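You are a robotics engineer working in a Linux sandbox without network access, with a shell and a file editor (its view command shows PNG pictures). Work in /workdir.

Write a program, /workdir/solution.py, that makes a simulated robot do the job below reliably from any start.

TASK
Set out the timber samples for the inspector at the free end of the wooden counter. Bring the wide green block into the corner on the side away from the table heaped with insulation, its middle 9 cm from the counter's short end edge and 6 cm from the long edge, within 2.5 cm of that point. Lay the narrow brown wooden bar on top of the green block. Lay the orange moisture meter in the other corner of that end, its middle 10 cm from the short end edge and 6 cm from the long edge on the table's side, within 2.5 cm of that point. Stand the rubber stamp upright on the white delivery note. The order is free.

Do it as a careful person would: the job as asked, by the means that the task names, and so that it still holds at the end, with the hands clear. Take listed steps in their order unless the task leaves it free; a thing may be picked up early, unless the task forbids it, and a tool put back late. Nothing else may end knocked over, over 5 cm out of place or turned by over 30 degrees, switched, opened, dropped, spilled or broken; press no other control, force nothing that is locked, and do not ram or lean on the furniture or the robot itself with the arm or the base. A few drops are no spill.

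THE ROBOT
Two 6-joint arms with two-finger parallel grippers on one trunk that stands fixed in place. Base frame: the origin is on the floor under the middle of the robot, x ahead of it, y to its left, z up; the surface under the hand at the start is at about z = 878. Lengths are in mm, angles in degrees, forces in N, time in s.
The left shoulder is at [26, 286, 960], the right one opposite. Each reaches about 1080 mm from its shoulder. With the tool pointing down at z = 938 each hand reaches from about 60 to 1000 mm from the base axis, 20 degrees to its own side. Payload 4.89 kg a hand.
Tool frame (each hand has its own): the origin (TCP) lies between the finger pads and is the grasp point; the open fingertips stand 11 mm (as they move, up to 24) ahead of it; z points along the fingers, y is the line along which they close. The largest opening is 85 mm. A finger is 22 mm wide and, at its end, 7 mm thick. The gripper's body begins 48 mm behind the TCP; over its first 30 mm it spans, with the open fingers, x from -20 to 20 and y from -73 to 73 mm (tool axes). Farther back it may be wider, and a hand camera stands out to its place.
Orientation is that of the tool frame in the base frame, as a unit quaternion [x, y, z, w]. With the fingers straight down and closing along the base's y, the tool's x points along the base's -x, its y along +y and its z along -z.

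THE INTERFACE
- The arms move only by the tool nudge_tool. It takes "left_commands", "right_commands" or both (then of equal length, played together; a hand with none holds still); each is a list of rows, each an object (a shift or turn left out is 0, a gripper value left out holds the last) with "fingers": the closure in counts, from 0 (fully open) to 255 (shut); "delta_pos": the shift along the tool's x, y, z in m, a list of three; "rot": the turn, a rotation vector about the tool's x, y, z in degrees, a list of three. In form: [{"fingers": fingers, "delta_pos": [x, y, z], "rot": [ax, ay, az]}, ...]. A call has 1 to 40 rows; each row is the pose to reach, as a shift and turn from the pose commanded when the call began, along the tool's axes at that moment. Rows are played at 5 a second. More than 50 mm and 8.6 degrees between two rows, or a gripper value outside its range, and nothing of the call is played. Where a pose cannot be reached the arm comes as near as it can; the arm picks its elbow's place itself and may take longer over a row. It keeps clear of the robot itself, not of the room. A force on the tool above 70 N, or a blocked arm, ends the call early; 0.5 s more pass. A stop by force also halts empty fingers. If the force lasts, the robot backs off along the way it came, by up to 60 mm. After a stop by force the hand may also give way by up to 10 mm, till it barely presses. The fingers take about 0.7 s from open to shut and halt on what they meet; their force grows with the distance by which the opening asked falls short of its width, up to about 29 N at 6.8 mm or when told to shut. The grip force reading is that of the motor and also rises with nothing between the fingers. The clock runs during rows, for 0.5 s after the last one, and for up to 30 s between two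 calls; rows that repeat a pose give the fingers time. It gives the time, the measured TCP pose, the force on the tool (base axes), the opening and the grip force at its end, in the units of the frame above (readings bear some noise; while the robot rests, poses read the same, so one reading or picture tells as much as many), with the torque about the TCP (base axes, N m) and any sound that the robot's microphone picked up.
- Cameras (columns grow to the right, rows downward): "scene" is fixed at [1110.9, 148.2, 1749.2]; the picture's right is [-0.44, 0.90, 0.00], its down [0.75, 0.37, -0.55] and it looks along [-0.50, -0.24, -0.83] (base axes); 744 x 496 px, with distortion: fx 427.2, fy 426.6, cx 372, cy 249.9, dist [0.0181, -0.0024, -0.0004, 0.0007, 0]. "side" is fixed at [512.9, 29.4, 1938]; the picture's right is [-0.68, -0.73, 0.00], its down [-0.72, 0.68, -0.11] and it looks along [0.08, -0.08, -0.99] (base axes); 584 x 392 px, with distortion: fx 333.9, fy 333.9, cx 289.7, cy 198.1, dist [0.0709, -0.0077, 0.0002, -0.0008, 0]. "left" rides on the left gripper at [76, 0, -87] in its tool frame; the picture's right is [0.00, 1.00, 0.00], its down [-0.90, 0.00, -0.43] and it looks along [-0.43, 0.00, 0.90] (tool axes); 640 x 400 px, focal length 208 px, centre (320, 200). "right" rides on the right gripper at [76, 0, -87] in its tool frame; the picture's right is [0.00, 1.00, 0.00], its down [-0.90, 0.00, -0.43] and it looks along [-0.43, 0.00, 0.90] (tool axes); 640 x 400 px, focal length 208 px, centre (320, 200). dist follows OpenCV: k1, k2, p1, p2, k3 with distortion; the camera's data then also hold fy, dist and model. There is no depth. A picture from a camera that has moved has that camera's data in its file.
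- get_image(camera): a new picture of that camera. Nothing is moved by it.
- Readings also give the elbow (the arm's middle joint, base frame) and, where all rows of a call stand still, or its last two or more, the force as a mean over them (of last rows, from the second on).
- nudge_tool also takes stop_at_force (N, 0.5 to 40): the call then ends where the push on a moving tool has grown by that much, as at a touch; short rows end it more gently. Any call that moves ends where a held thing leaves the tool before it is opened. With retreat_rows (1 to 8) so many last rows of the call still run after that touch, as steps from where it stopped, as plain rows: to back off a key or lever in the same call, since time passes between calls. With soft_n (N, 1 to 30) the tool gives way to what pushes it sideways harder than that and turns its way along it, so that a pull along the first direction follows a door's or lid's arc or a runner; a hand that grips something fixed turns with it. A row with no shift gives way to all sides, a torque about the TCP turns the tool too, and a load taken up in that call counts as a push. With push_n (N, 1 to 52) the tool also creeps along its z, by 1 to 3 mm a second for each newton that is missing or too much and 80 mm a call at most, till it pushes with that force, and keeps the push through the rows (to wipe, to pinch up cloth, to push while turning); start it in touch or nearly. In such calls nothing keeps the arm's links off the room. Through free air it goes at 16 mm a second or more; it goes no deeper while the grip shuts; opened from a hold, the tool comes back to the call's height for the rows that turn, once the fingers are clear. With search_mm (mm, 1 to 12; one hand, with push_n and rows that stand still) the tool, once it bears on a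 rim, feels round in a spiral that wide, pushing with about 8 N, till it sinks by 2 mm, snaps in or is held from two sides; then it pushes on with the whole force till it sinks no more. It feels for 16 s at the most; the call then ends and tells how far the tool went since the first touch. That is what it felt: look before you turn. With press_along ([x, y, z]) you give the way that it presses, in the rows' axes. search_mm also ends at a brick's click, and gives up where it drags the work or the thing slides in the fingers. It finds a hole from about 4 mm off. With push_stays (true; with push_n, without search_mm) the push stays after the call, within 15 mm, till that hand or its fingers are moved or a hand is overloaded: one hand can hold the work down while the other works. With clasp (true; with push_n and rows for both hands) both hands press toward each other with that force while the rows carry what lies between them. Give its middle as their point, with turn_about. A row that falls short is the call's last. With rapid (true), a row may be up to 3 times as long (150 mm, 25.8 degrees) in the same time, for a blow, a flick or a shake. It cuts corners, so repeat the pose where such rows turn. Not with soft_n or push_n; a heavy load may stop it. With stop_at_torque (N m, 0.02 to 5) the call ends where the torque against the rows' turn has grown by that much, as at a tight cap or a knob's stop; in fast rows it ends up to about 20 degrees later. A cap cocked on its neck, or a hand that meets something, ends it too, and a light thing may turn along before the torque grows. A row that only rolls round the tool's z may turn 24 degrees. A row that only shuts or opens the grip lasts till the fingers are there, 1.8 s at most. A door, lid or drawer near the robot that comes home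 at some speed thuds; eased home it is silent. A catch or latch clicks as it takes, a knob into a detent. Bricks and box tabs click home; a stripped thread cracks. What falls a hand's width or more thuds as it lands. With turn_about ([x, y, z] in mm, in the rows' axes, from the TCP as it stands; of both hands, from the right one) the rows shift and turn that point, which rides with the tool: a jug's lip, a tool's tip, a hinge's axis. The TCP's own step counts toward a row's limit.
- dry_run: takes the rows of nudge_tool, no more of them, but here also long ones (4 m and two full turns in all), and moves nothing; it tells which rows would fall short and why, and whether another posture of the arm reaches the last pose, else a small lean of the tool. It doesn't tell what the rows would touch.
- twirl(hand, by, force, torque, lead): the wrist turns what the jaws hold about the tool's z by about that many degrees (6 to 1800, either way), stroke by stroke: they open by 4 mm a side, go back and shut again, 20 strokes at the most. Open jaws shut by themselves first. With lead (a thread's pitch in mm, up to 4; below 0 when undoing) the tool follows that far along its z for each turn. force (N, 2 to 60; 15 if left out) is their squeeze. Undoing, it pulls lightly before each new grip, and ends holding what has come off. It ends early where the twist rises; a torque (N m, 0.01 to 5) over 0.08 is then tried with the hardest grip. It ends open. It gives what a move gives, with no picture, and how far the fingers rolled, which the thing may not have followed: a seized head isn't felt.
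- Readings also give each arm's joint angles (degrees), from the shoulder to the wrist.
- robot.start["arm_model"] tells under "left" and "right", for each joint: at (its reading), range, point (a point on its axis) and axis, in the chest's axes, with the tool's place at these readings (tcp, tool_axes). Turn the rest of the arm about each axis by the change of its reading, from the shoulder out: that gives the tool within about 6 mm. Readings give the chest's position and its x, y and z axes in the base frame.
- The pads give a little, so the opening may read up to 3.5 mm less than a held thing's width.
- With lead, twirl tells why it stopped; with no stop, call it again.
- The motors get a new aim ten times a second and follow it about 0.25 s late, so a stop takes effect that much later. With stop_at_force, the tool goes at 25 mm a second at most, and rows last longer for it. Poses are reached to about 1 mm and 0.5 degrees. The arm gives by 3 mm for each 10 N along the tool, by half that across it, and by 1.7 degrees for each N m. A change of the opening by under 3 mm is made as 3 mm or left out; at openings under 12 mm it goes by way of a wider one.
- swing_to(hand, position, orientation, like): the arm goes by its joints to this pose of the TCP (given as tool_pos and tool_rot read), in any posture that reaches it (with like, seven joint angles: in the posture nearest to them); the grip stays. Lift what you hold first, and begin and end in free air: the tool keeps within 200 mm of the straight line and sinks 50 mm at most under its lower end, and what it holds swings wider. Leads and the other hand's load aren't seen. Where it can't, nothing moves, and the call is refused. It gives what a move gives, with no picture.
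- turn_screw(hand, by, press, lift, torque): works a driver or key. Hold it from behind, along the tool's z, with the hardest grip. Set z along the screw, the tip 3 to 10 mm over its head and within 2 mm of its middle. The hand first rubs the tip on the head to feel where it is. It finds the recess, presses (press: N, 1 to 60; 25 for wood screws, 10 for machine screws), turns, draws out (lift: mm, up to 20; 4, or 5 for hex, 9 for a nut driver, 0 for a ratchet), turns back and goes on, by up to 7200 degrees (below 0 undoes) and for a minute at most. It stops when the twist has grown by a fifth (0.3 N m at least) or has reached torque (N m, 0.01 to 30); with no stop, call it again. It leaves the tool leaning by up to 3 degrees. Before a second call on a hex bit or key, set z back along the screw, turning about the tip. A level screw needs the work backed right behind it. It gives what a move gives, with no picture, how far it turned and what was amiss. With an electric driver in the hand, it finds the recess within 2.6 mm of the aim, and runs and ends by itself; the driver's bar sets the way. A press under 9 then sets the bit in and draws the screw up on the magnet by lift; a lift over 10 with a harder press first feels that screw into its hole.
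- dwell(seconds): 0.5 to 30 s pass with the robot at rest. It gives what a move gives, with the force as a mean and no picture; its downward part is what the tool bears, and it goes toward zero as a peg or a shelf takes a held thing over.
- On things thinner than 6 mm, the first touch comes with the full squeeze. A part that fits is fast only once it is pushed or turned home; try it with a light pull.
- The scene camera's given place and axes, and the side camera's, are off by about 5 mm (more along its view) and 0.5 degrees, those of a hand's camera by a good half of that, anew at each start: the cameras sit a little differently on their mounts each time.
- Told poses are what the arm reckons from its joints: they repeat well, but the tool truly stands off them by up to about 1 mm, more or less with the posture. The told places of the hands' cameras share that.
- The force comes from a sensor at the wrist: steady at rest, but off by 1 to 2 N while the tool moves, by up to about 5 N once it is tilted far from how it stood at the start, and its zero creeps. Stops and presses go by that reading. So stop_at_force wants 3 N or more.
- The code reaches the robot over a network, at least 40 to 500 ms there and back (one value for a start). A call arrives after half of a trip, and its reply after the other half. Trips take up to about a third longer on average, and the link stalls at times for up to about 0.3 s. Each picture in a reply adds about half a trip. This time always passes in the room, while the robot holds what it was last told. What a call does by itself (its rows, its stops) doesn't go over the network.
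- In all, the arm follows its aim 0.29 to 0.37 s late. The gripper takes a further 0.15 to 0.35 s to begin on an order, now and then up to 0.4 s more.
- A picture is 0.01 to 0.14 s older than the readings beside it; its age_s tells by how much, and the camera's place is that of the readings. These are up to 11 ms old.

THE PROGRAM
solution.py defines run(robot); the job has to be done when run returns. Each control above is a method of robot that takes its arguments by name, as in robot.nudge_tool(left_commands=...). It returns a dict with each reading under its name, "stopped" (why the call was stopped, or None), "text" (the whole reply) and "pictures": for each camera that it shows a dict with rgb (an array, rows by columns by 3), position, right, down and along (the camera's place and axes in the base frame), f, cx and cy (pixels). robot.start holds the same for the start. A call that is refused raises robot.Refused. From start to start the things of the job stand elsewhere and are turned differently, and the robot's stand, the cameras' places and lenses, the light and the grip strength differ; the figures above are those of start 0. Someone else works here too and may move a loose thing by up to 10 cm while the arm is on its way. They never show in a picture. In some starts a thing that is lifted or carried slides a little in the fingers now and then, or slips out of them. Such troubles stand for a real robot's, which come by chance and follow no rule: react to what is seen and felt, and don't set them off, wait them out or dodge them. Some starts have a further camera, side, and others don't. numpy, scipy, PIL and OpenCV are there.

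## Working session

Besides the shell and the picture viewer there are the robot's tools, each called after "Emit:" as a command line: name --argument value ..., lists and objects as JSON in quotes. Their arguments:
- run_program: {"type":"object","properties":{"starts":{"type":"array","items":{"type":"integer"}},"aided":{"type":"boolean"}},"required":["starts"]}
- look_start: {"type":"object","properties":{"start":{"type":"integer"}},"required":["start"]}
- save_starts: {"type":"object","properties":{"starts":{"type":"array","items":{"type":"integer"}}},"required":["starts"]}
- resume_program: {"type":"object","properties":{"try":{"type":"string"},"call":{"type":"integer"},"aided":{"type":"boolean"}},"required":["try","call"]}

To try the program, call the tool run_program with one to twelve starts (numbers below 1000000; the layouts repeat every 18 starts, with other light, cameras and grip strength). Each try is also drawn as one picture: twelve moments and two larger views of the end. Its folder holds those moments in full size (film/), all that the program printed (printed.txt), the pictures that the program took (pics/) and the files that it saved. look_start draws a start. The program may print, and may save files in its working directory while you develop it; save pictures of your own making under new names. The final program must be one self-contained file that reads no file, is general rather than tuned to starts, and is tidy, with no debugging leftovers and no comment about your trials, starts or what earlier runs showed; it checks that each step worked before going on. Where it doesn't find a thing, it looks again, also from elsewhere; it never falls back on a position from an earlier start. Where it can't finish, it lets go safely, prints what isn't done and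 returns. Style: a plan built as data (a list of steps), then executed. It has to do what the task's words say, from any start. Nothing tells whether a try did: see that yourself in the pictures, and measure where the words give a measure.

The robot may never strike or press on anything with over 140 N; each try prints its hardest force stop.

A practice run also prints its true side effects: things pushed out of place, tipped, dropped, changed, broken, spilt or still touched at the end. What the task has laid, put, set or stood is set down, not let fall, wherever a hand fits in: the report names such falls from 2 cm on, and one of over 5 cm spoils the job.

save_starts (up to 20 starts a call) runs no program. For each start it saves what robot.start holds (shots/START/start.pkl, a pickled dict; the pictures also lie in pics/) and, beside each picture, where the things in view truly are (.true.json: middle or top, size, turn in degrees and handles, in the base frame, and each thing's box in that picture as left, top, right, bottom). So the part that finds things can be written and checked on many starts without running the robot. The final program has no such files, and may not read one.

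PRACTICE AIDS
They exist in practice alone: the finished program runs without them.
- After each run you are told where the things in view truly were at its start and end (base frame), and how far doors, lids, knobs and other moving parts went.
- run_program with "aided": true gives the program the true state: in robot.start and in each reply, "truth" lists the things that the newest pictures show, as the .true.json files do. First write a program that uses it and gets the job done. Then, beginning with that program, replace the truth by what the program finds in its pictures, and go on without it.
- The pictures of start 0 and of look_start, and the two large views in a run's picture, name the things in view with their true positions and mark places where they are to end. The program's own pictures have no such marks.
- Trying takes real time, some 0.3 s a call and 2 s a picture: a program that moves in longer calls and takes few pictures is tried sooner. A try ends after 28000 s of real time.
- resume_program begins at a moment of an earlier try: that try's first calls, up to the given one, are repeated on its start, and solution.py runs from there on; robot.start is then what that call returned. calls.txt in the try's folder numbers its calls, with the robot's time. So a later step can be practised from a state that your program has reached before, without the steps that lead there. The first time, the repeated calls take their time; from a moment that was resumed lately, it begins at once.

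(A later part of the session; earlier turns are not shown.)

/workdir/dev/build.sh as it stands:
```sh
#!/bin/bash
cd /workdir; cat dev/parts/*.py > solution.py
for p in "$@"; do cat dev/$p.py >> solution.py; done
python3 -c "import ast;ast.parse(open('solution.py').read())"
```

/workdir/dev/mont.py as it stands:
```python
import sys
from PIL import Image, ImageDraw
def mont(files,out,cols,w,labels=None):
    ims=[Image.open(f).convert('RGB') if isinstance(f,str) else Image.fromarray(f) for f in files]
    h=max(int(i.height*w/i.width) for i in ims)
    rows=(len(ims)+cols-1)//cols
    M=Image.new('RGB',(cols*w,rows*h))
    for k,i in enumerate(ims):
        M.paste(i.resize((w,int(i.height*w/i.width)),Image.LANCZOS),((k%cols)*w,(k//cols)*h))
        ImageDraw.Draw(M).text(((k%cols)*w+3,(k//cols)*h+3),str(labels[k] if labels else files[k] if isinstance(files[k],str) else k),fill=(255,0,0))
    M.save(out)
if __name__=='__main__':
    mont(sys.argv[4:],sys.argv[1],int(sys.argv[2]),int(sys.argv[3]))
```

```bash
cd /workdir && cat dev/parts/5_plan.py
```

```text
# ---------------------------------------------------------------- planning

@dataclass
class Move:
    """One handling of a thing: the tool comes down on path[0] and follows the path."""
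    kind: str
    thing: str
    arm: Arm
    gap: float
    path: list
    result: np.ndarray   # where the thing will then be

    @property
    def hover(self):
        return hover_over(self.path[0], self.gap)


class Planner:
    """Plans moves that the arms reach and that keep clear of what the scene holds."""

    def __init__(self, scene, arms):
        self.scene, self.arms = scene, arms

    def room_for(self, arm, poses, body, room):
        """The clearance of body and arm at each tool pose; minus infinity where out of reach."""
        result = np.full(len(poses), -np.inf)
        good = np.flatnonzero(arm.posture(poses).reached & (body.lowest(poses) > TOP + 1))
        if len(good):
            links = np.concatenate([np.linspace(a, b, 6) for a, b in arm.posture(poses[good]).joints])
            result[good] = np.minimum(body.clearance(poses[good], room),
                                      room.distances(links).min((0, 2), initial=np.inf) - 65)
        return result

    def way_in(self, arm, poses, gap, room):
        """The least clearance of the hand between hovering and being at each pose."""
        hover = hover_over(poses, gap)
        gaps = self.room_for(arm, poses, hand_solid(gap), room)
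        for share in (0.2, 0.45, 1.0):
            good = gaps > 0
            between = poses[good] + share * (hover[good] - poses[good])
            gaps[good] = np.minimum(gaps[good], self.room_for(arm, between, hand_solid(gap), room))
        return gaps

    @staticmethod
    def effort(arm, poses):
        """A slight liking for what the arm is near to, and for an untwisted wrist."""
        distance, angle = apart(arm.pose, poses)
        return np.minimum(distance / 8 + angle / 2, 12) + np.abs(arm.posture(poses).twist) / 30

    def travel(self, arm, target, gap):
        """Waypoints that take the empty hand to the target, high over the counter."""
        start, room = arm.pose, self.scene.room()
        hand = hand_solid(gap) + hand_solid(arm.gap)
        ends = np.stack([start, target])
        inward = (arm.base - place_of(ends)) * (1, 1, 0)
        drawn_in = list(shifted(ends, 0.2 * inward + xyz(z=30)))
        home = frame(arm.base + (450, -100 * arm.side, 130), pitch=180)
        for vias in ([], drawn_in[:1], drawn_in[1:], drawn_in, [home], [drawn_in[0], home, drawn_in[1]]):
            poses = arm.path([start, *vias, target], 25)
            poses = poses[apart(poses, start)[0] > 30 * bool(vias)]
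            floor = min(TOP + HOVER, hand.lowest(ends).min()) - 8
            if (self.room_for(arm, poses, hand, room) > TIGHT).all() and (hand.lowest(poses) > floor).all():
                return [*vias, target]
        raise Trouble(f"the {arm.name} hand has no clear way")

    def viewpoint(self, point, distance, swing=0.0):
        """An arm, and a tool pose from which its camera sees the point, as steeply as can be."""
        options = []
        for arm in self.arms:
            out = point - arm.base
            heading = np.degrees(np.arctan2(out[1], out[0])) + swing
            slant = np.arange(10 + 15 * bool(swing), 62, 4)
            sights = frame(point, heading, pitch=180 - slant) @ frame((0, 0, -distance))
            poses = sights @ frame(pitch=12) @ frame((-76, 0, 87))
            good = self.room_for(arm, poses, hand_solid(85), self.scene.room()) > ROOMY
            good &= hand_solid(85).lowest(poses) > TOP + HOVER
            if good.any():
                options.append((norm(out), arm, poses[good.argmax()]))
        return min(options, key=lambda option: option[0])[1:] if options else None

    # Carrying

    @staticmethod
    def grasps(name, pose):
        """Tool poses that take the thing, its pose in the tool after each, and their costs."""
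        thing = THINGS[name]
        grip, lying = thing.grip, pose[2, 2] < 0.7
        yaws = np.arange(0, 360, 30) if grip.round and not lying else (0, 180)
        offset, yaw, skew, roll, tilt = grid(grip.offsets, yaws, grip.skews, grip.rolls,
                                             (0, -12, 12, -22, 22, -30, 30, -38, 38, -45, 45))
        level = frame(apply(pose, np.array([grip.point], float))[0], yaw_of(pose, 2 * lying))
        points = level @ frame(xyz(offset))
        tools = (points @ frame(yaw=yaw + skew, roll=roll, pitch=180 + tilt)
                 @ frame((0, 0, grip.depth - fingertip(grip.width))))
        low = np.minimum(*(hand_solid(gap).lowest(tools) for gap in (grip.width, grip.opening)))
        rise = np.maximum(TOP + 3 - low, 0)
        tools = raised(tools, rise)
        held = points @ frame(yaw=skew) @ np.linalg.inv(points) @ pose
        own = hand_solid(grip.opening).clearance(tools, thing.solid.at(pose))
        costs = (0.7 * np.abs(offset) + 2 * np.abs(skew) + 5 * np.abs(roll) + 0.8 * np.abs(tilt)
                 + 3 * np.maximum(ROOMY - own, 0))
        good = (rise < 11) & (own > 4)
        return tools[good], (np.linalg.inv(tools) @ held)[good], costs[good]

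    def picks(self, arm, name, margin):
        """Those grasps with which this arm can lift the thing from where it is."""
        thing, room = THINGS[name], self.scene.room(without=name)
        tools, holds, costs = self.grasps(name, self.scene.poses[name])
        gaps = self.way_in(arm, tools, thing.grip.opening, room)
        gaps = np.minimum(gaps, thing.solid.clearance(raised(tools @ holds, LIFT), room))
        good = (gaps > margin) & arm.posture(raised(tools, LIFT + 10)).reached
        costs = costs + 2 * np.maximum(2 * ROOMY - gaps, 0) + self.effort(arm, tools)
        best = np.flatnonzero(good)[np.argsort(costs[good])[:60]]
        return tools[best], holds[best], costs[best]

    @staticmethod
    def reaches(arm, name, holds, targets):
        """For each hold and target of the thing: 0 where the arm reaches it, else infinity."""
        tools = targets @ np.linalg.inv(holds)[:, None]
        hovers = hover_over(tools, THINGS[name].grip.opening)
        good = arm.posture(raised(tools, LIFT + 5)).reached & arm.posture(hovers).reached
        return np.where(good & (tools[..., 2, 2] < -0.6), 0, np.inf)

    def stopovers(self, name, goals, goal_costs):
        """Free spots on the counter from which the goal can be reached, with what that costs."""
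        thing, scene = THINGS[name], self.scene
        x, y, yaw = grid(np.arange(100, COUNTER_WIDTH - 90, 45), np.arange(100, 800, 45), np.arange(0, 360, 30))
        spots = scene.corner @ frame(xyz(x, y), yaw)
        walls = scene.room(without=name).walls(TOP + HOVER)
        spots = spots[thing.solid.clearance(spots, walls, 60.0) > 45]
        spots = spots[thing.solid.clearance(spots, scene.solid("note").walls(TOP + 1)) > 12]
        _, holds, costs = self.grasps(name, frame((0, 0, TOP)))
        plain = np.argsort(costs)[:24]
        holds, costs = holds[plain], costs[plain]
        onward = np.full(len(spots), np.inf)
        for arm in self.arms:
            to_goal = costs + (self.reaches(arm, name, holds, goals) + goal_costs).min(1)
            # Tried a little further out, so that the second grasp is not at the very limit.
            further = shifted(spots, 0.02 * (place_of(spots) - arm.base) * (1, 1, 0))
            onward = np.minimum(onward, (to_goal[:, None] + self.reaches(arm, name, holds, further)).min(0))
        detour = (norm(place_of(spots) - place_of(scene.poses[name]))
                  + norm(place_of(spots) - place_of(goals[0])))
        good = np.isfinite(onward)
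        return spots[good], (70 + onward + detour / 25)[good]

    def carry(self, name, goals, goal_costs, margin):
        """The best way to lift the thing to one of its goal poses, or to a stopover."""
        thing, room = THINGS[name], self.scene.room(without=name)
        good = thing.solid.clearance(raised(goals, LIFT), room) > TIGHT
        if not good.any():
            raise Trouble(f"the place for the {name} is taken")
        goals, goal_costs = goals[good], goal_costs[good]
        spots, spot_costs = self.stopovers(name, goals, goal_costs)
        targets, target_costs = np.concatenate([goals, spots]), np.concatenate([goal_costs, spot_costs])
        options = []
        for arm in self.arms:
            tools, holds, costs = self.picks(arm, name, margin)
            if not len(tools):
                continue
            places = targets @ np.linalg.inv(holds)[:, None]
            turns = np.abs(arm.posture(places).yaw - arm.posture(tools).yaw[:, None])
            totals = costs[:, None] + target_costs + self.reaches(arm, name, holds, targets) + turns / 15
            pick, target = np.unravel_index(np.argsort(totals, axis=None)[:150], totals.shape)
            gaps = self.way_in(arm, places[pick, target], thing.grip.opening, room)
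            options += [(totals[i, j], arm, tools[i], holds[i], targets[j])
                        for i, j, gap in zip(pick, target, gaps) if gap > margin and totals[i, j] < np.inf]
        for _, arm, tool, hold, target in sorted(options, key=lambda option: option[0])[:8]:
            place = target @ np.linalg.inv(hold)
            route = self.route(arm, name, hold, tool, place, margin)
            if route:
                return Move("carry", name, arm, thing.grip.opening, [tool, *route, place], target)
        return None

    def route(self, arm, name, hold, pick, place, margin):
        """Waypoints from over the pick to over the place: low, and round what is in the way."""
        thing, room = THINGS[name], self.scene.room(without=name)
        load = thing.solid.at(hold)
        body = hand_solid(thing.grip.width) + load
        start, end = raised(pick, LIFT), raised(place, LIFT)
        # A thing that is set upright on the way needs height to swing down.
        start = raised(start, TOP + LIFT - min(load.lowest(arm.line(start, shifted(
            end, place_of(start) - place_of(end)), 10)).min(), TOP + LIFT))
        x, y = grid(np.arange(70, COUNTER_WIDTH - 60, 40), np.arange(70, 800, 40))
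        spots = apply(self.scene.corner, xyz(x, y))
        level = max(start[2, 3], end[2, 3])
        turning = arm.line(start, end, 10)
        detours = sum(norm((spots - place_of(pose))[:, :2]) for pose in (start, end))
        detours += norm((spots - place_of(end))[:, :2]) * (end[2, 3] - start[2, 3] > 10) / 4
        for extra in (0, 30, 60, 90):
            first, last = (raised(pose, (level + extra - pose[2, 3]) * bool(extra)) for pose in (start, end))
            vias = np.concatenate([shifted(pose, spots * (1, 1, 0) + xyz(z=level + extra) - place_of(pose))
                                   for pose in (turning[len(turning) // 2], end, start)])
            order = np.argsort(np.concatenate([detours, detours + 20, detours + 20]))[:360]
            vias = vias[order][self.room_for(arm, vias[order], body, room) > 25]
            for via in [[]] + [[pose] for pose in vias[:90]]:
                poses = arm.path([first, *via, last])
                # Near its ends the way need be no clearer than the ends are.
                from_ends = np.minimum(apart(poses, first)[0], apart(poses, last)[0])
                wanted = np.minimum(margin + from_ends / 5, 22)
                if (self.room_for(arm, poses, body, room) > wanted).all():
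                    return [first, *via, last] + [end] * bool(extra)
        return None

    # Sliding

    def contacts(self, name, here, room, drag_weight):
        """Ways to have fingers on the thing: (kind, tool pose in its axes, gap, ways, cost a mm)."""
        thing, found = THINGS[name], []
        middle, halves = place_of(thing.solid.frames[0]) * (1, 1, 0), thing.solid.halves[0]
        for way, flip in itertools.product(thing.push_ways, (0, 180)):
            back, side = halves[:2] if way[0] else halves[1::-1]
            for gap, weight in ((min(2 * side - 32, 70), 1.0), (22, 1.5)):
                at = middle - xyz(*way) * (back + 11) + xyz(z=8 + fingertip(gap))
                found.append(("push", frame(at, 90 * way[1] + flip, pitch=180), gap, [way], weight))
        index, yaw, tilt = grid(range(len(thing.press_points)), (0, 90, 180, 270), (0, -35, 35))
        points = xyz(*np.array(thing.press_points)[index].T, thing.height)
        tools = frame(points, yaw, pitch=180 + tilt) @ frame((0, 0, -fingertip(0)))
        tools = raised(tools, 11 * np.abs(np.sin(np.radians(tilt))))
        own = hand_solid(0).clearance(raised(tools, 6), thing.solid)
        # Narrow things would tip if dragged sideways.
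        ways = [w for w in itertools.product((-1, 0, 1), repeat=2) if any(w) and (halves[1] > 40 or not w[1])]
        for arm in self.arms:
            gaps = self.way_in(arm, here @ tools, 0, room)
            costs = (norm(points[:, :2] * (0.25, 0.5)) + np.abs(tilt) + 3 * np.maximum(20 - gaps, 0)
                     + self.effort(arm, here @ tools))
            good = np.flatnonzero((gaps > TIGHT) & (own > 5))
            found += [("drag", tools[i], 0, ways, drag_weight) for i in good[np.argsort(costs[good])[:2]]]
        return found

    def liftable(self, name, cells):
        """Whether the thing could be lifted with ease from each of these poses."""
        thing, room = THINGS[name], self.scene.room(without=name)
        _, holds, costs = self.grasps(name, frame((0, 0, TOP)))
        free = thing.solid.clearance(raised(cells, LIFT), room) > 2 * ROOMY + 4
        done = np.zeros(len(cells), bool)
        for arm in self.arms:
            reached = np.isfinite(self.reaches(arm, name, holds[costs < 80][::3], cells))
            for hold, good in list(zip(holds[costs < 80][::3], reached))[:400]:
                left = good & free & ~done
                if left.any():
                    done[left] = self.room_for(arm, cells[left] @ np.linalg.inv(hold),
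                                               hand_solid(thing.grip.opening), room) > 2 * ROOMY + 4
        return done

    def slide(self, name, goal=None, drag_weight=3.0):
        """The first stroke of the best series that slides the thing to the goal.

        Without a goal, it goes to where it can be lifted. The search runs over a grid of
        places, with one layer for each way to have the fingers on the thing.
        """
        thing, scene, pose = THINGS[name], self.scene, self.scene.poses[name]
        room = scene.room(without=name)
        # Two fingers square the thing to themselves, so pushes may turn it toward its goal.
        askew = 0 if goal is None else wrap(yaw_of(goal) - yaw_of(pose), 90)
        here = frame(place_of(pose), yaw_of(pose) + np.clip(askew, -12, 12))
        way = np.zeros(2) if goal is None else place_of(np.linalg.inv(here) @ goal)[:2]
        counts = np.round(way / 10).astype(int)
        pitch = np.where(counts == 0, 10, way / np.where(counts == 0, 1, counts))
        spread = (32, 10) if goal is None else (12, 12)
        i, j = grid(*(np.arange(min(c, 0) - s, max(c, 0) + s + 1) for c, s in zip(counts, spread)))
        cells = here @ frame(xyz(i * pitch[0], j * pitch[1]))
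        gaps = thing.solid.clearance(cells, room.walls(TOP + thing.solid.corners()[..., 2].max()))
        paper = thing.solid.clearance(cells, scene.solid("note").walls(TOP + 1))
        inset = scene.inset(place_of(cells))
        at_start = (i == 0) & (j == 0)
        good = (gaps > min(TIGHT, gaps[at_start][0] - 1)) & (inset > min(35, inset[at_start][0] - 1))
        i, j, cells = i[good], j[good], cells[good]
        risk = (np.maximum(15 - gaps, 0) / 2 + np.maximum(12 - paper, 0) + np.maximum(50 - inset, 0) / 10)[good]
        number = {key: k for k, key in enumerate(zip(i.tolist(), j.tolist()))}
        size, start = len(cells), number[0, 0]
        if goal is None:
            ends = np.flatnonzero(self.liftable(name, cells))
        else:
            ends = np.flatnonzero((i == counts[0]) & (j == counts[1]))

        layers, edges, everywhere = [None], [], np.arange(size)
        neighbours = {(a, b): np.array([number.get((p + a, q + b), -1) for p, q in number])
                      for a, b in itertools.product((-1, 0, 1), repeat=2)}
        for contact, arm in itertools.product(self.contacts(name, here, room, drag_weight), self.arms):
            kind, tool, gap, ways, weight = contact
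            entry = shifted(tool, -20 * xyz(*ways[0])) if kind == "push" else tool
            clear = self.room_for(arm, cells @ tool, hand_solid(gap), room)
            clear[~arm.posture(hover_over(cells @ tool, gap)).reached] = -np.inf
            enter = np.minimum(clear, self.room_for(arm, cells @ entry, hand_solid(gap), room))
            enter[~arm.posture(hover_over(cells @ entry, gap)).reached] = -np.inf
            base, ok = len(layers) * size, clear > TIGHT
            layers.append((kind, arm, gap, tool, entry))
            toll = 120 + 25 * np.maximum(14 - enter, 0) + 3 * self.effort(arm, cells @ entry)
            edges.append((everywhere[enter > TIGHT], base + everywhere[enter > TIGHT], toll[enter > TIGHT]))
            edges.append((base + everywhere[ok], everywhere[ok], np.ones(ok.sum())))
            for step in ways:
                to = neighbours[step]
                can = ok & (to >= 0) & ok[to]
                # Pressed down, a thing catches on the seams between the counter's boards.
                crosswise = abs(here[:3, :3] @ xyz(*step) @ scene.corner[:3, 0]) * (kind == "drag")
                cost = 10 * (norm(step) * (weight + risk[to] + np.maximum(12 - clear[to], 0) / 2) + crosswise)
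                edges.append((base + everywhere[can], base + to[can], cost[can]))
        tails, heads, costs = map(np.concatenate, zip(*edges))
        graph = sparse.csr_matrix((costs, (tails, heads)), shape=(len(layers) * size,) * 2)
        totals, before = dijkstra(graph, indices=start, return_predecessors=True)
        ends = ends[np.isfinite(totals[ends]) & (ends != start)]
        if not len(ends):
            return None

        nodes = [ends[totals[ends].argmin()]]
        while nodes[0] != start:
            nodes.insert(0, before[nodes[0]])
        kind, arm, gap, tool, entry = layers[nodes[1] // size]
        stroke = cells[[node % size for node in itertools.takewhile(lambda node: node >= size, nodes[1:])]]
        waypoints = stroke[-1:] if kind == "push" else [*stroke[2:-1:2], stroke[-1]]
        return Move(kind, name, arm, gap, [here @ entry] + [cell @ tool for cell in waypoints], stroke[-1])
```

```bash
cd /workdir && cat dev/parts/6_job.py dev/aided.py dev/log.py dev/fake.py dev/truth.py dev/sub.py
```

```text
# ---------------------------------------------------------------- the job

class Job:
    def __init__(self, robot):
        self.robot = robot
        self.arms = [Arm(robot, "left"), Arm(robot, "right")]
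        self.scene = Scene()
        self.planner = Planner(self.scene, self.arms)
        self.slips = 0   # drags that the thing did not follow

    # Getting about

    @staticmethod
    def rest_pose(arm):
        return frame(arm.base + (330, 260 * arm.side, 220), 30 * arm.side, pitch=180)

    def travel(self, arm, target, gap):
        """Takes the empty hand to the target, with the other arm out of its way."""
        for other in self.arms:
            if other is not arm and not other.is_at(self.rest_pose(other), 30, 20):
                self.fly(other, self.rest_pose(other), 85)
        self.fly(arm, target, gap)

    def fly(self, arm, target, gap):
        self.rise(arm)
        for waypoint in self.planner.travel(arm, target, gap):
            if arm.move(waypoint):
                raise Trouble(f"the {arm.name} hand was stopped on its way")
        if not arm.is_at(target, 3, 1.5):
            arm.move(target)
        if not arm.is_at(target, 8, 4):
            raise Trouble(f"the {arm.name} hand fell short")
        if abs(arm.gap - gap) > 3:
            arm.set_fingers(gap)

    @staticmethod
    def rise(arm):
        """Draws the hand up from between the things."""
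        for _ in range(3):
            if hand_solid(arm.gap).lowest(arm.pose) < TOP + HOVER - 15:
                arm.move(hover_over(arm.pose, arm.gap), step=15)

    @staticmethod
    def come_down(arm, move, beyond=0.0):
        """Lowers the hand on the start of the move by feel. Returns whether it touched anything."""
        arm.move(move.hover)
        target = shifted(move.path[0], xyz(z=-beyond))
        return bool(arm.move(target, step=4, stop_at_force=5))

    # Handling

    def carry(self, move):
        arm, grip = move.arm, THINGS[move.thing].grip
        pick, lifted, *route, place = move.path
        if self.come_down(arm, move) and not arm.is_at(pick, 5, 5):
            return "the hand met something on its way down"
        arm.set_fingers(0)
        mishap = None
        if not grip.width - 9 < arm.gap < grip.width + 9:
            mishap = f"the jaws closed to {arm.gap:.0f} mm"
        mishap = mishap or arm.move(lifted, step=4, stop_at_force=12)
        for waypoint in route:
            mishap = mishap or arm.move(waypoint, step=16, turn_step=5)
        if not mishap and arm.gap < grip.width - 9:
            mishap = "it slipped out"
        if not mishap and not arm.is_at(route[-1], 8, 5):
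            mishap = "the arm fell short"
        if arm.gap > grip.width - 9 and arm.pose[2, 3] > pick[2, 3] + 3:
            lowest = raised(arm.pose, pick[2, 3] - arm.pose[2, 3]) if mishap else place
            if not arm.move(raised(lowest, -4), step=2, stop_at_force=4):
                mishap = mishap or "no support was felt under it"
        self.scene.poses[move.thing] = self.scene.settled(arm.pose @ np.linalg.inv(place) @ move.result, move)
        arm.set_fingers(move.gap)
        return mishap

    def push(self, move):
        arm, (start, end) = move.arm, move.path
        if self.come_down(arm, move) and not arm.is_at(start, 5, 5):
            return "the hand met something on its way down"
        mishap = arm.move(end, step=6, stop_at_force=14)
        way = place_of(end) - place_of(start)
        self.scene.poses[move.thing] = shifted(move.result, (place_of(arm.pose) - place_of(end)) * (1, 1, 0))
        arm.move(shifted(arm.pose, -7 * way / norm(way)))
        return mishap

    def drag(self, move):
        arm, name = move.arm, move.thing
        if not self.come_down(arm, move, beyond=7) or not arm.is_at(move.path[0], 8, 5):
            return "its top was not felt where it should be"
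        press = {"push_n": min(14 + 5 * self.slips, 24), "press_along": (-arm.pose[2, :3]).tolist()}
        arm.play([{}] * 4, **press)
        start, level = self.scene.poses[name], arm.pose[2, 3]
        mishap = None
        for waypoint in move.path[1:]:
            mishap = arm.move(raised(waypoint, arm.pose[2, 3] - waypoint[2, 3]), step=5, stop_at_force=25, **press)
            expected = shifted(start, (place_of(arm.pose) - place_of(move.path[0])) * (1, 1, 0))
            self.scene.poses[name] = expected
            self.glance(arm, name)
            if abs(arm.pose[2, 3] - level) > 3 or apart(self.scene.poses[name], expected)[0] > 12:
                mishap = "it did not follow the finger"
            if mishap:
                self.slips += 1
                break
        arm.move(raised(arm.pose, 10), step=5)
        return mishap

    # Looking

    def glance(self, arm, name):
        """Takes a picture from where the hand is. Returns whether the thing was found in it."""
        return self.scene.update([self.look(arm)], name)

    def look(self, arm):
        return View(self.robot.get_image(camera=arm.name), arm)

    def look_at(self, point, distance, swing=0.0):
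        """A picture of that point by whichever hand is nearer, or None if neither can see it."""
        viewpoint = self.planner.viewpoint(point, distance, swing)
        if viewpoint is None:
            return None
        self.travel(*viewpoint, 85)
        return self.look(viewpoint[0])

    def survey(self):
        points = apply(self.scene.corner, xyz((540, 130, 130, 540), (130, 130, 500, 560)))
        views = [view for point in points if (view := self.look_at(point, 420))]
        self.scene.survey(views)

    def find(self, name):
        raise Trouble(f"the {name} was not found")

    # Steps

    def goal_of(self, step):
        """The pose in which the step's thing is to end."""
        if step.on:
            return raised(self.scene.poses[step.on], THINGS[step.on].height)
        # The robot stands at the counter's open side; the table adjoins the other one.
        across = step.from_side if step.side == "open" else COUNTER_WIDTH - step.from_side
        return self.scene.corner @ frame((across, step.from_end, 0), 90)

    def is_done(self, step):
        pose, goal = self.scene.poses[step.thing], self.goal_of(step)
        off = place_of(pose) - place_of(goal)
        return norm(off[:2]) < step.within and abs(off[2]) < 10 and pose[2, 2] > 0.95

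    def next_move(self, step):
        name, goal, planner = step.thing, self.goal_of(step), self.planner
        drag_weight = 3.0 * 2 ** self.slips
        if THINGS[name].grip is None:
            return planner.slide(name, goal, drag_weight)
        turns = np.arange(0, 360, 15)
        askew = np.abs(wrap(turns, 180)) * (not THINGS[name].grip.round)
        allowed = askew <= (15 if step.on else 90)
        goals, costs = goal @ frame(yaw=turns[allowed]), 0.6 * askew[allowed]
        move = planner.carry(name, goals, costs, ROOMY)
        if move is None and THINGS[name].press_points:
            move = planner.slide(name, None, drag_weight)
        return move or planner.carry(name, goals, costs, TIGHT)

    def do(self, step):
        """Moves the step's thing until it is seen to be in its place."""
        name, hovering = step.thing, None
        for _ in range(30):
            if self.is_done(step):
                return
            move = self.next_move(step)
            if move is None:
                raise Trouble(f"no clear way to move the {name} was found")
            arm = move.arm
            if arm is hovering and arm.is_at(move.hover, 20, 16):
                self.fly(arm, move.hover, move.gap)
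                mishap = getattr(self, move.kind)(move)
                if mishap:
                    print(f"{name}: {mishap}; looking again")
                self.rise(arm)
            else:
                self.travel(arm, move.hover, 85)
            if arm.gap < 80:
                arm.set_fingers(85)
            hovering = arm
            if not self.glance(arm, name):
                self.find(name)
        raise Trouble(f"the {name} would not come to its place")

    def finish(self):
        for arm in self.arms:
            self.fly(arm, self.rest_pose(arm), 85)


def run(robot):
    job = Job(robot)
    job.scene.first_sight(robot.start)
    job.survey()
    for step in PLAN:
        try:
            job.do(step)
        except Trouble as trouble:
            print(f"Not done: {step.text}: {trouble}")
    job.survey()
    job.finish()


# ======== dev: truth instead of vision, and logging
import json, time
NAMES = {"treated block": "block", "rough cleat": "bar", "moisture meter": "meter", "rubber stamp": "stamp", "delivery note": "note"}
TRUE = {}
def absorb(reply):
    t = reply.get("truth") or []
    t = t["things"] if isinstance(t, dict) else t
    for o in t: TRUE[o["name"]] = o
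def true_pose(name):
    if name == "planks":
        return true_corner() @ frame((149.5, 885.5, 0), 97) @ frame((-435, 0, 0))
    o = [v for k, v in TRUE.items() if NAMES.get(k) == name][0]
    c = o["centre"]
    if name == "note":
        q = np.array(o["own_corners"]); d = q[2] - q[1]
        return frame((c[0], c[1], TOP), np.degrees(np.arctan2(d[1], d[0])))
    z = o["foot_top_z"][0]
    return frame((c[0], c[1], z), o["yaw"] + 90 * (name == "meter"))
def true_corner():
    c = TRUE["counter frame"]["centre"]
    return frame((c[0] - 336.5, c[1] - 953.5, TOP))
class View:
    def __init__(self, reply, arm): absorb(reply)
def _first(self, start):
    absorb(start); self.corner = true_corner(); self.poses["planks"] = true_pose("planks")
def _survey(self, views):
    for n in THINGS:
        p = true_pose(n)
        if n in self.poses and apart(p, self.poses[n])[0] > 4: print("   MOVED", n, place_of(self.poses[n]).round(), round(yaw_of(self.poses[n])), "->", place_of(p).round(), round(yaw_of(p)))
        self.poses[n] = p
def _update(self, views, name): _survey(self, views); return True
def _settled(self, pose, move): return frame((pose[0, 3], pose[1, 3], move.result[2, 3]), yaw_of(pose))
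Scene.first_sight, Scene.survey, Scene.update, Scene.settled = _first, _survey, _update, _settled


# ======== dev: logging
import json, time
def _fmt(p):
    z = p[:3, 2]
    return f"{place_of(p).round().astype(int).tolist()} yaw {wrap(yaw_of(p) + 180):.0f} tilt {np.degrees(np.arccos(min(1, -z[2]))):.0f} roll {np.degrees(np.arcsin(p[2, 1])):.0f}"
_next = Job.next_move
def _next_move(self, step):
    t = time.process_time(); m = _next(self, step)
    if m is None: print("plan", step.thing, None)
    else: print(f"plan {m.kind} {m.thing} {m.arm.name} gap {m.gap} from {_fmt(m.path[0])} n={len(m.path)} zmax {max(p[2,3] for p in m.path):.0f} -> {place_of(m.result).round().astype(int).tolist()} yaw {yaw_of(m.result):.0f} ({time.process_time() - t:.1f}s)")
    return m
Job.next_move = _next_move
def _wrapkind(kind):
    f = getattr(Job, kind)
    def g(self, move):
        print(f"  DO {kind} t={move.arm.reading['time_s']} call {self.robot.n}"); return f(self, move)
    setattr(Job, kind, g)
for _k in ("carry", "push", "drag"): _wrapkind(_k)
class Spy:
    def __init__(self, robot):
        self.r, self.start, self.Refused, self.n, self.log = robot, robot.start, robot.Refused, 0, []
    def __getattr__(self, k):
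        f = getattr(self.r, k)
        def g(**kw):
            r = f(**kw); self.n += 1
            h = "left" if "left_commands" in kw or kw.get("camera") == "left" else "right"
            e = {"n": self.n, "call": k, "hand": h, "cam": kw.get("camera"), "opt": {a: b for a, b in kw.items() if "commands" not in a}}
            e.update({a: r.get(b) for a, b in (("t", "time_s"), ("stopped", "stopped"), ("pos", h + "_tool_pos"), ("rot", h + "_tool_rot"), ("gap", h + "_finger_gap"), ("F", h + "_contact_force"), ("M", h + "_moment"), ("q", h + "_joint angles"), ("truth", "truth"))})
            e["sound"] = [l for l in r["text"].split("\n") if "sound" in l or "heard" in l]
            if e["sound"]: print("   SOUND", self.n, e["sound"])
            if e["stopped"] and "as was asked" not in e["stopped"]: print("   STOP", self.n, e["stopped"][:110])
            self.log.append(e)
            return r
        return g
_run = run
def run(robot):
    spy = Spy(robot)
    try: _run(spy)
    finally: json.dump(spy.log, open("log.json", "w"), default=lambda o: np.asarray(o).tolist())
"""Kinematic stand-in for the robot: checks planning offline."""
import sys; sys.path[:0]=['/workdir','/workdir/dev']
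import numpy as np, solution as S, truth as T
def setup(s):
    st=T.start(s); st['truth']=list(T.truth(s).values())
    class R:
        start=st; n=0
    job=S.Job(R); job.scene.first_sight(st); job.scene.survey([])
    return job
def put(arm,p,gap=85):
    arm.reading=dict(arm.reading); arm.reading[arm.name+'_tool_pos']=S.place_of(p); arm.reading[arm.name+'_tool_rot']=S.Rotation.from_matrix(p[:3,:3]).as_quat(); arm.reading[arm.name+'_finger_gap']=gap
def go(job,arm,p):
    for o in job.arms:
        if o is not arm: job.planner.travel(o,job.rest_pose(o),85); put(o,job.rest_pose(o))
    job.planner.travel(arm,p,85); put(arm,p)
def sim(job):
    for step in S.PLAN:
        for k in range(8):
            if job.is_done(step): break
            m=job.next_move(step)
            if m is None: print('FAIL',step.thing); break
            go(job,m.arm,m.hover); put(m.arm,S.hover_over(m.path[-1],m.gap)); job.scene.poses[step.thing]=m.result
        else: print('LOOP')
if __name__=='__main__':
  for s in map(int,sys.argv[1:]):
    print('==',s); job=setup(s)
    for p in S.apply(job.scene.corner,S.xyz((540,130,130,540),(130,130,500,560))):
        go(job,*job.planner.viewpoint(p,420))
    sim(job)
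import json,glob,pickle,numpy as np
def truth(s):
    seen={}
    for f in glob.glob(f'/workdir/shots/{s}/pics/*.true.json'):
        for o in json.load(open(f))['things']: seen[o['name']]=o
    return seen
def start(s): return pickle.load(open(f'/workdir/shots/{s}/start.pkl','rb'))
def rect(c,size,yaw):
    a=np.radians(yaw);u=np.array([np.cos(a),np.sin(a)]);v=np.array([-u[1],u[0]])
    return np.array([np.array(c[:2])+i*u*size[0]/2+j*v*size[1]/2 for i,j in((1,1),(1,-1),(-1,-1),(-1,1))])
def sub(f,a,b):
    f='/workdir/dev/parts/'+f if '/' not in f else f
    s=open(f).read(); assert s.count(a)==1,(f,a,s.count(a)); open(f,'w').write(s.replace(a,b))
```

View /workdir/start0/pics/000_scene.png

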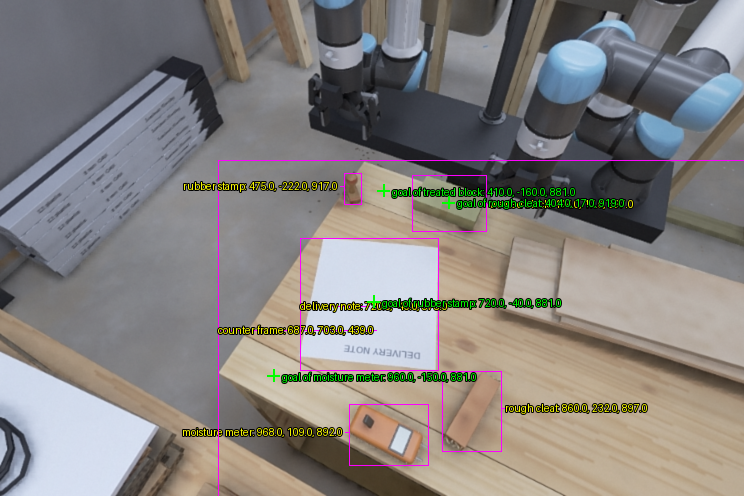

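```bash
cd /workdir && dev/build.sh aided log && time python3 dev/fake.py $(seq 0 17) 2>&1 | cut -c1-170; cat dev/lay.py
```

```text
== 0
plan carry stamp left gap 70 from [475, -222, 946] yaw -47 tilt 0 roll 0 n=4 zmax 962 -> [720, -40, 879] yaw 50 (0.2s)
plan push block right gap 57.0 from [404, 128, 906] yaw 90 tilt 0 roll 0 n=2 zmax 906 -> [404, -160, 878] yaw -90 (1.6s)
plan carry bar left gap 68 from [860, 232, 910] yaw -10 tilt 0 roll 0 n=5 zmax 993 -> [404, -160, 916] yaw -90 (0.4s)
plan carry meter left gap 85 from [967, 115, 904] yaw -80 tilt 38 roll 0 n=4 zmax 919 -> [810, 210, 878] yaw -150 (0.2s)
plan carry meter right gap 85 from [806, 207, 904] yaw 30 tilt 30 roll 0 n=5 zmax 919 -> [964, -150, 878] yaw -105 (0.2s)
== 1
plan carry stamp right gap 70 from [445, -319, 946] yaw 6 tilt 0 roll 0 n=4 zmax 962 -> [720, -190, 879] yaw 95 (0.2s)
plan drag block right gap 0 from [470, -7, 940] yaw 0 tilt 0 roll 0 n=8 zmax 940 -> [410, -110, 878] yaw -90 (3.5s)
plan push block right gap 57.0 from [410, 1, 906] yaw 90 tilt 0 roll 0 n=2 zmax 906 -> [410, -310, 878] yaw -90 (1.7s)
plan drag bar right gap 0 from [692, 122, 940] yaw 48 tilt 0 roll 0 n=5 zmax 940 -> [701, 103, 878] yaw -42 (0.7s)
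plan push bar left gap 22 from [735, 141, 910] yaw 48 tilt 0 roll 0 n=2 zmax 910 -> [674, 73, 878] yaw -42 (0.9s)
plan drag bar left gap 0 from [693, 67, 940] yaw 48 tilt 0 roll 0 n=5 zmax 940 -> [734, 20, 878] yaw -42 (1.4s)
plan carry bar left gap 68 from [734, 20, 910] yaw -42 tilt 0 roll 0 n=5 zmax 993 -> [410, -310, 916] yaw -90 (0.4s)
plan carry meter right gap 85 from [811, 122, 904] yaw 90 tilt 22 roll 0 n=4 zmax 919 -> [964, -300, 878] yaw 75 (0.2s)
== 2
plan carry stamp right gap 70 from [276, 69, 946] yaw 61 tilt 0 roll 0 n=4 zmax 962 -> [620, 10, 879] yaw 95 (0.2s)
plan drag block left gap 0 from [300, 297, 940] yaw 0 tilt 0 roll 0 n=13 zmax 940 -> [310, 93, 878] yaw -90 (2.1s)
plan push block right gap 57.0 from [310, 204, 906] yaw 90 tilt 0 roll 0 n=2 zmax 906 -> [310, -110, 878] yaw -90 (1.6s)
plan carry bar left gap 68 from [741, 312, 910] yaw -87 tilt 0 roll 0 n=5 zmax 993 -> [310, -110, 916] yaw 90 (0.4s)
plan carry meter left gap 85 from [846, 124, 904] yaw -90 tilt 30 roll 0 n=4 zmax 919 -> [864, -100, 878] yaw 90 (0.3s)
== 3
plan carry stamp left gap 70 from [321, 142, 946] yaw -18 tilt 0 roll 0 n=4 zmax 962 -> [670, 10, 879] yaw 65 (0.1s)
plan drag block left gap 0 from [613, 233, 940] yaw 0 tilt 0 roll 0 n=15 zmax 940 -> [360, 89, 878] yaw -90 (5.4s)
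plan push block right gap 57.0 from [360, 200, 906] yaw 90 tilt 0 roll 0 n=2 zmax 906 -> [360, -110, 878] yaw -90 (1.4s)
plan carry bar left gap 68 from [827, 309, 910] yaw 18 tilt 0 roll 0 n=5 zmax 993 -> [360, -110, 916] yaw -90 (0.3s)
plan carry meter left gap 85 from [901, 177, 904] yaw 90 tilt 30 roll 0 n=4 zmax 919 -> [914, -100, 878] yaw 120 (0.2s)
== 4
plan carry stamp right gap 70 from [433, -233, 946] yaw -3 tilt 0 roll 0 n=5 zmax 962 -> [770, -140, 879] yaw 80 (0.1s)
plan push block right gap 57.0 from [521, 9, 906] yaw 90 tilt 0 roll 0 n=2 zmax 906 -> [521, -260, 878] yaw -90 (1.7s)
plan push block right gap 70 from [596, -260, 903] yaw 0 tilt 0 roll 0 n=2 zmax 903 -> [460, -260, 878] yaw -90 (0.6s)
plan carry bar left gap 68 from [872, 160, 910] yaw -21 tilt 0 roll 0 n=5 zmax 993 -> [460, -260, 916] yaw -90 (0.3s)
plan meter None
FAIL meter
== 5
plan carry stamp right gap 70 from [418, -295, 946] yaw -3 tilt 0 roll 0 n=5 zmax 962 -> [720, -140, 879] yaw -130 (0.2s)
plan push block left gap 57.0 from [463, -29, 906] yaw -90 tilt 0 roll 0 n=2 zmax 906 -> [463, -260, 878] yaw -90 (1.4s)
plan push block right gap 70 from [538, -260, 903] yaw 0 tilt 0 roll 0 n=2 zmax 903 -> [410, -260, 878] yaw -90 (0.6s)
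plan carry bar left gap 68 from [825, 125, 910] yaw -40 tilt 0 roll 0 n=5 zmax 993 -> [410, -260, 916] yaw -90 (0.3s)
plan carry meter left gap 85 from [981, 24, 907] yaw -76 tilt 38 roll 5 n=4 zmax 922 -> [900, 64, 878] yaw -150 (0.2s)
plan carry meter right gap 85 from [897, 63, 904] yaw 30 tilt 22 roll 0 n=4 zmax 919 -> [964, -250, 878] yaw -105 (0.2s)
== 6
plan carry stamp right gap 70 from [553, -290, 946] yaw 5 tilt 0 roll 0 n=4 zmax 962 -> [770, -140, 879] yaw 95 (0.1s)
plan drag block left gap 0 from [471, 45, 940] yaw 0 tilt 0 roll 0 n=6 zmax 940 -> [461, -54, 878] yaw -90 (2.1s)
plan push block right gap 57.0 from [461, 57, 906] yaw 90 tilt 0 roll 0 n=2 zmax 906 -> [460, -260, 878] yaw -90 (1.4s)
plan carry bar left gap 68 from [858, 125, 910] yaw -74 tilt 0 roll 0 n=5 zmax 993 -> [460, -260, 916] yaw 90 (0.3s)
plan carry meter left gap 85 from [1025, 246, 907] yaw -76 tilt 38 roll 5 n=4 zmax 922 -> [860, 110, 878] yaw -150 (0.1s)
plan carry meter right gap 85 from [856, 107, 904] yaw 30 tilt 30 roll 0 n=5 zmax 919 -> [1014, -250, 878] yaw -120 (0.2s)
== 7
plan carry stamp right gap 70 from [426, -66, 946] yaw 30 tilt 0 roll 0 n=4 zmax 962 -> [670, -40, 879] yaw 95 (0.1s)
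plan drag block left gap 0 from [391, 120, 940] yaw 0 tilt 0 roll 0 n=5 zmax 940 -> [361, 40, 878] yaw -90 (2.2s)
plan push block right gap 57.0 from [361, 151, 906] yaw 90 tilt 0 roll 0 n=2 zmax 906 -> [360, -160, 878] yaw -90 (1.6s)
plan carry bar left gap 68 from [716, 226, 910] yaw -88 tilt 0 roll 0 n=5 zmax 993 -> [360, -160, 916] yaw -90 (0.4s)
plan carry meter left gap 85 from [927, 499, 903] yaw -90 tilt 0 roll 0 n=4 zmax 918 -> [760, 210, 878] yaw 180 (0.2s)
plan carry meter right gap 85 from [757, 210, 904] yaw 0 tilt 22 roll 0 n=4 zmax 919 -> [914, -150, 878] yaw -90 (0.2s)
== 8
plan carry stamp left gap 70 from [338, -22, 946] yaw -40 tilt 0 roll 0 n=4 zmax 962 -> [670, -40, 879] yaw 170 (0.2s)
plan drag block left gap 0 from [408, 140, 940] yaw 0 tilt 0 roll 0 n=9 zmax 940 -> [361, 47, 878] yaw -90 (3.0s)
plan push block right gap 57.0 from [361, 158, 906] yaw 90 tilt 0 roll 0 n=2 zmax 906 -> [360, -160, 878] yaw -90 (1.8s)
plan carry bar left gap 68 from [844, 226, 910] yaw -79 tilt 0 roll 0 n=6 zmax 993 -> [360, -160, 916] yaw 90 (0.4s)
plan carry meter right gap 85 from [709, 228, 903] yaw 90 tilt 12 roll 0 n=4 zmax 918 -> [914, -150, 878] yaw 75 (0.2s)
== 9
plan carry stamp right gap 70 from [471, -152, 946] yaw 22 tilt 0 roll 0 n=4 zmax 962 -> [720, 10, 879] yaw -70 (0.1s)
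plan push block left gap 70 from [314, 41, 903] yaw 0 tilt 0 roll 0 n=2 zmax 903 -> [410, 41, 878] yaw -90 (0.7s)
plan push block right gap 57.0 from [410, 152, 906] yaw 90 tilt 0 roll 0 n=2 zmax 906 -> [410, -110, 878] yaw -90 (0.6s)
plan carry bar left gap 68 from [831, 332, 910] yaw -83 tilt 0 roll 0 n=5 zmax 993 -> [410, -110, 916] yaw -90 (0.3s)
plan carry meter left gap 85 from [911, 280, 904] yaw 90 tilt 38 roll 0 n=4 zmax 919 -> [964, -100, 878] yaw 135 (0.2s)
== 10
plan carry stamp left gap 70 from [424, -102, 946] yaw -39 tilt 0 roll 0 n=4 zmax 962 -> [720, -40, 879] yaw 110 (0.2s)
plan drag block left gap 0 from [420, 65, 940] yaw 0 tilt 0 roll 0 n=2 zmax 940 -> [411, 45, 878] yaw -90 (1.7s)
plan push block right gap 57.0 from [411, 156, 906] yaw 90 tilt 0 roll 0 n=2 zmax 906 -> [410, -160, 878] yaw -90 (1.5s)
plan drag bar right gap 0 from [690, 197, 942] yaw 51 tilt 35 roll 0 n=4 zmax 942 -> [705, 193, 878] yaw -39 (1.5s)
plan push bar left gap 22 from [673, 153, 910] yaw 51 tilt 0 roll 0 n=2 zmax 910 -> [730, 224, 878] yaw -39 (1.6s)
plan carry bar left gap 68 from [730, 224, 910] yaw -39 tilt 0 roll 0 n=5 zmax 993 -> [410, -160, 916] yaw -90 (0.4s)
plan carry meter left gap 85 from [888, 220, 903] yaw -90 tilt 0 roll 0 n=4 zmax 918 -> [810, 210, 878] yaw -150 (0.2s)
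plan carry meter right gap 85 from [806, 207, 904] yaw 30 tilt 30 roll 0 n=4 zmax 919 -> [964, -150, 878] yaw -105 (0.2s)
== 11
plan carry stamp right gap 70 from [302, 49, 946] yaw 49 tilt 0 roll 0 n=4 zmax 962 -> [620, 10, 879] yaw -130 (0.2s)
plan drag block left gap 0 from [290, 318, 940] yaw 0 tilt 0 roll 0 n=13 zmax 940 -> [310, 89, 878] yaw -90 (2.0s)
plan push block right gap 57.0 from [310, 200, 906] yaw 90 tilt 0 roll 0 n=2 zmax 906 -> [310, -110, 878] yaw -90 (1.4s)
plan carry bar left gap 68 from [640, 280, 910] yaw -64 tilt 0 roll 0 n=5 zmax 993 -> [310, -110, 916] yaw -90 (0.3s)
plan carry meter left gap 85 from [890, 532, 904] yaw 90 tilt 22 roll 0 n=4 zmax 919 -> [864, -100, 878] yaw 105 (0.2s)
== 12
plan carry stamp left gap 70 from [493, -15, 946] yaw -43 tilt 0 roll 0 n=4 zmax 962 -> [720, -140, 879] yaw 80 (0.1s)
plan drag block right gap 0 from [399, -193, 940] yaw 0 tilt 0 roll 0 n=5 zmax 940 -> [410, -260, 878] yaw -90 (0.4s)
plan drag bar left gap 0 from [685, 187, 940] yaw 2 tilt 0 roll 0 n=4 zmax 940 -> [735, 189, 878] yaw 2 (2.0s)
plan carry bar left gap 68 from [735, 189, 910] yaw 2 tilt 0 roll 0 n=5 zmax 993 -> [410, -260, 916] yaw 90 (0.4s)
plan carry meter left gap 85 from [883, 314, 903] yaw -90 tilt 0 roll 0 n=4 zmax 918 -> [856, 110, 878] yaw 180 (0.2s)
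plan carry meter right gap 85 from [852, 110, 904] yaw 0 tilt 22 roll 0 n=4 zmax 919 -> [964, -250, 878] yaw -105 (0.2s)
== 13
plan carry stamp right gap 70 from [434, 47, 946] yaw 46 tilt 0 roll 0 n=4 zmax 962 -> [720, -90, 879] yaw 170 (0.2s)
plan drag block left gap 0 from [419, 179, 940] yaw 0 tilt 0 roll 0 n=12 zmax 940 -> [411, -12, 878] yaw -90 (2.7s)
plan push block right gap 57.0 from [411, 99, 906] yaw 90 tilt 0 roll 0 n=2 zmax 906 -> [410, -210, 878] yaw -90 (1.6s)
plan carry bar left gap 68 from [870, 168, 910] yaw 61 tilt 0 roll 0 n=6 zmax 993 -> [410, -210, 916] yaw 90 (0.4s)
plan carry meter left gap 85 from [970, 300, 907] yaw -90 tilt 9 roll 9 n=4 zmax 922 -> [810, 160, 878] yaw 180 (0.2s)
plan carry meter right gap 85 from [807, 160, 904] yaw 0 tilt 22 roll 0 n=4 zmax 919 -> [964, -200, 878] yaw -105 (0.2s)
== 14
plan carry stamp left gap 70 from [468, -270, 946] yaw -43 tilt 0 roll 0 n=4 zmax 962 -> [720, -90, 879] yaw 170 (0.2s)
plan drag block left gap 0 from [424, 176, 940] yaw 0 tilt 0 roll 0 n=12 zmax 940 -> [411, -8, 878] yaw -90 (2.3s)
plan push block right gap 57.0 from [411, 103, 906] yaw 90 tilt 0 roll 0 n=2 zmax 906 -> [410, -210, 878] yaw -90 (1.4s)
plan carry bar left gap 68 from [738, 177, 910] yaw -90 tilt 0 roll 0 n=5 zmax 993 -> [410, -210, 916] yaw 90 (0.4s)
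plan carry meter left gap 85 from [988, 385, 909] yaw -82 tilt 15 roll 9 n=4 zmax 924 -> [810, 160, 878] yaw 180 (0.2s)
plan carry meter right gap 85 from [807, 160, 904] yaw 0 tilt 22 roll 0 n=4 zmax 919 -> [964, -200, 878] yaw -105 (0.2s)
== 15
plan carry stamp left gap 70 from [422, -86, 946] yaw -42 tilt 0 roll 0 n=4 zmax 962 -> [670, -90, 879] yaw -130 (0.1s)
plan drag block left gap 0 from [434, 75, 940] yaw 0 tilt 0 roll 0 n=5 zmax 940 -> [361, -4, 878] yaw -90 (2.7s)
plan push block right gap 57.0 from [361, 107, 906] yaw 90 tilt 0 roll 0 n=2 zmax 906 -> [360, -210, 878] yaw -90 (1.5s)
plan carry bar left gap 68 from [683, 260, 910] yaw 49 tilt 0 roll 0 n=5 zmax 993 -> [360, -210, 916] yaw 90 (0.4s)
plan carry meter right gap 85 from [839, 178, 909] yaw 84 tilt 24 roll -9 n=4 zmax 924 -> [914, -200, 878] yaw 90 (0.2s)
== 16
plan carry stamp right gap 70 from [325, -192, 946] yaw 18 tilt 0 roll 0 n=4 zmax 962 -> [670, -190, 879] yaw 110 (0.2s)
plan drag block left gap 0 from [343, 2, 940] yaw 0 tilt 0 roll 0 n=7 zmax 940 -> [361, -109, 878] yaw -90 (2.1s)
plan push block right gap 57.0 from [361, 2, 906] yaw 90 tilt 0 roll 0 n=2 zmax 906 -> [360, -310, 878] yaw -90 (1.4s)
plan carry bar left gap 68 from [677, 69, 910] yaw -51 tilt 0 roll 0 n=5 zmax 993 -> [360, -310, 916] yaw 90 (0.3s)
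plan carry meter right gap 85 from [804, 183, 907] yaw 92 tilt 23 roll -5 n=4 zmax 922 -> [914, -300, 878] yaw 90 (0.2s)
== 17
plan carry stamp right gap 70 from [417, -3, 946] yaw 37 tilt 0 roll 0 n=4 zmax 962 -> [670, 10, 879] yaw 125 (0.2s)
plan drag block left gap 0 from [347, 287, 940] yaw 0 tilt 0 roll 0 n=12 zmax 940 -> [360, 93, 878] yaw -90 (1.9s)
plan push block right gap 57.0 from [360, 204, 906] yaw 90 tilt 0 roll 0 n=2 zmax 906 -> [360, -110, 878] yaw -90 (1.5s)
plan drag bar left gap 0 from [636, 296, 940] yaw 14 tilt 0 roll 0 n=5 zmax 940 -> [647, 216, 878] yaw 104 (1.4s)
plan carry bar right gap 68 from [647, 216, 910] yaw 104 tilt 0 roll 0 n=5 zmax 993 -> [360, -110, 916] yaw 90 (0.4s)
plan carry meter left gap 85 from [705, 420, 904] yaw 90 tilt 30 roll 0 n=4 zmax 919 -> [914, -100, 878] yaw 120 (0.2s)
import sys; sys.path.insert(0,'dev')
from truth import *; import cv2
from mont import mont
ims=[]
for s in range(18):
    t=truth(s); c=t['counter frame']['centre']; o=np.array([c[0]-336.5,c[1]-953.5])
    im=np.full((400,450,3),255,np.uint8)
    P=lambda p:np.int32(np.c_[(p[:,1]+20)*.5,(p[:,0]+60)*.5])
    def dr(p,col): cv2.polylines(im,[P(p)],True,col,1,cv2.LINE_AA)
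    dr(rect([336.5,953.5],[1907,673],-90),(0,0,0))
    dr(rect([149.5,885.5],[870,190],-83),(150,150,150));dr(rect([139.5,930.5],[760,190],-83),(100,100,200));dr(rect([159.5,925.5],[710,190],-85),(100,200,200));dr(rect([89.5,1250.5],[1200,190],-87),(200,100,200))
    dr(np.array(t['delivery note']['corners'])[:,:2]-o,(0,0,255))
    for n,col in(('treated block',(0,160,0)),('rough cleat',(130,60,0)),('moisture meter',(255,120,0)),('rubber stamp',(255,0,0))):
        dr(rect(np.array(t[n]['centre'][:2])-o,t[n]['size'],t[n]['yaw']),col)
    dr(rect([60,90],[160,89],90),(180,255,180)); dr(rect([613,100],[143,56],90),(255,220,180))
    cv2.putText(im,f'{s} o={o}',(150,20),0,.5,(0,0,0))
    ims.append(im)
mont(ims,'dev/m1.png',6,330)
real	0m53.691s
user	1m26.111s
sys	0m1.494s
```

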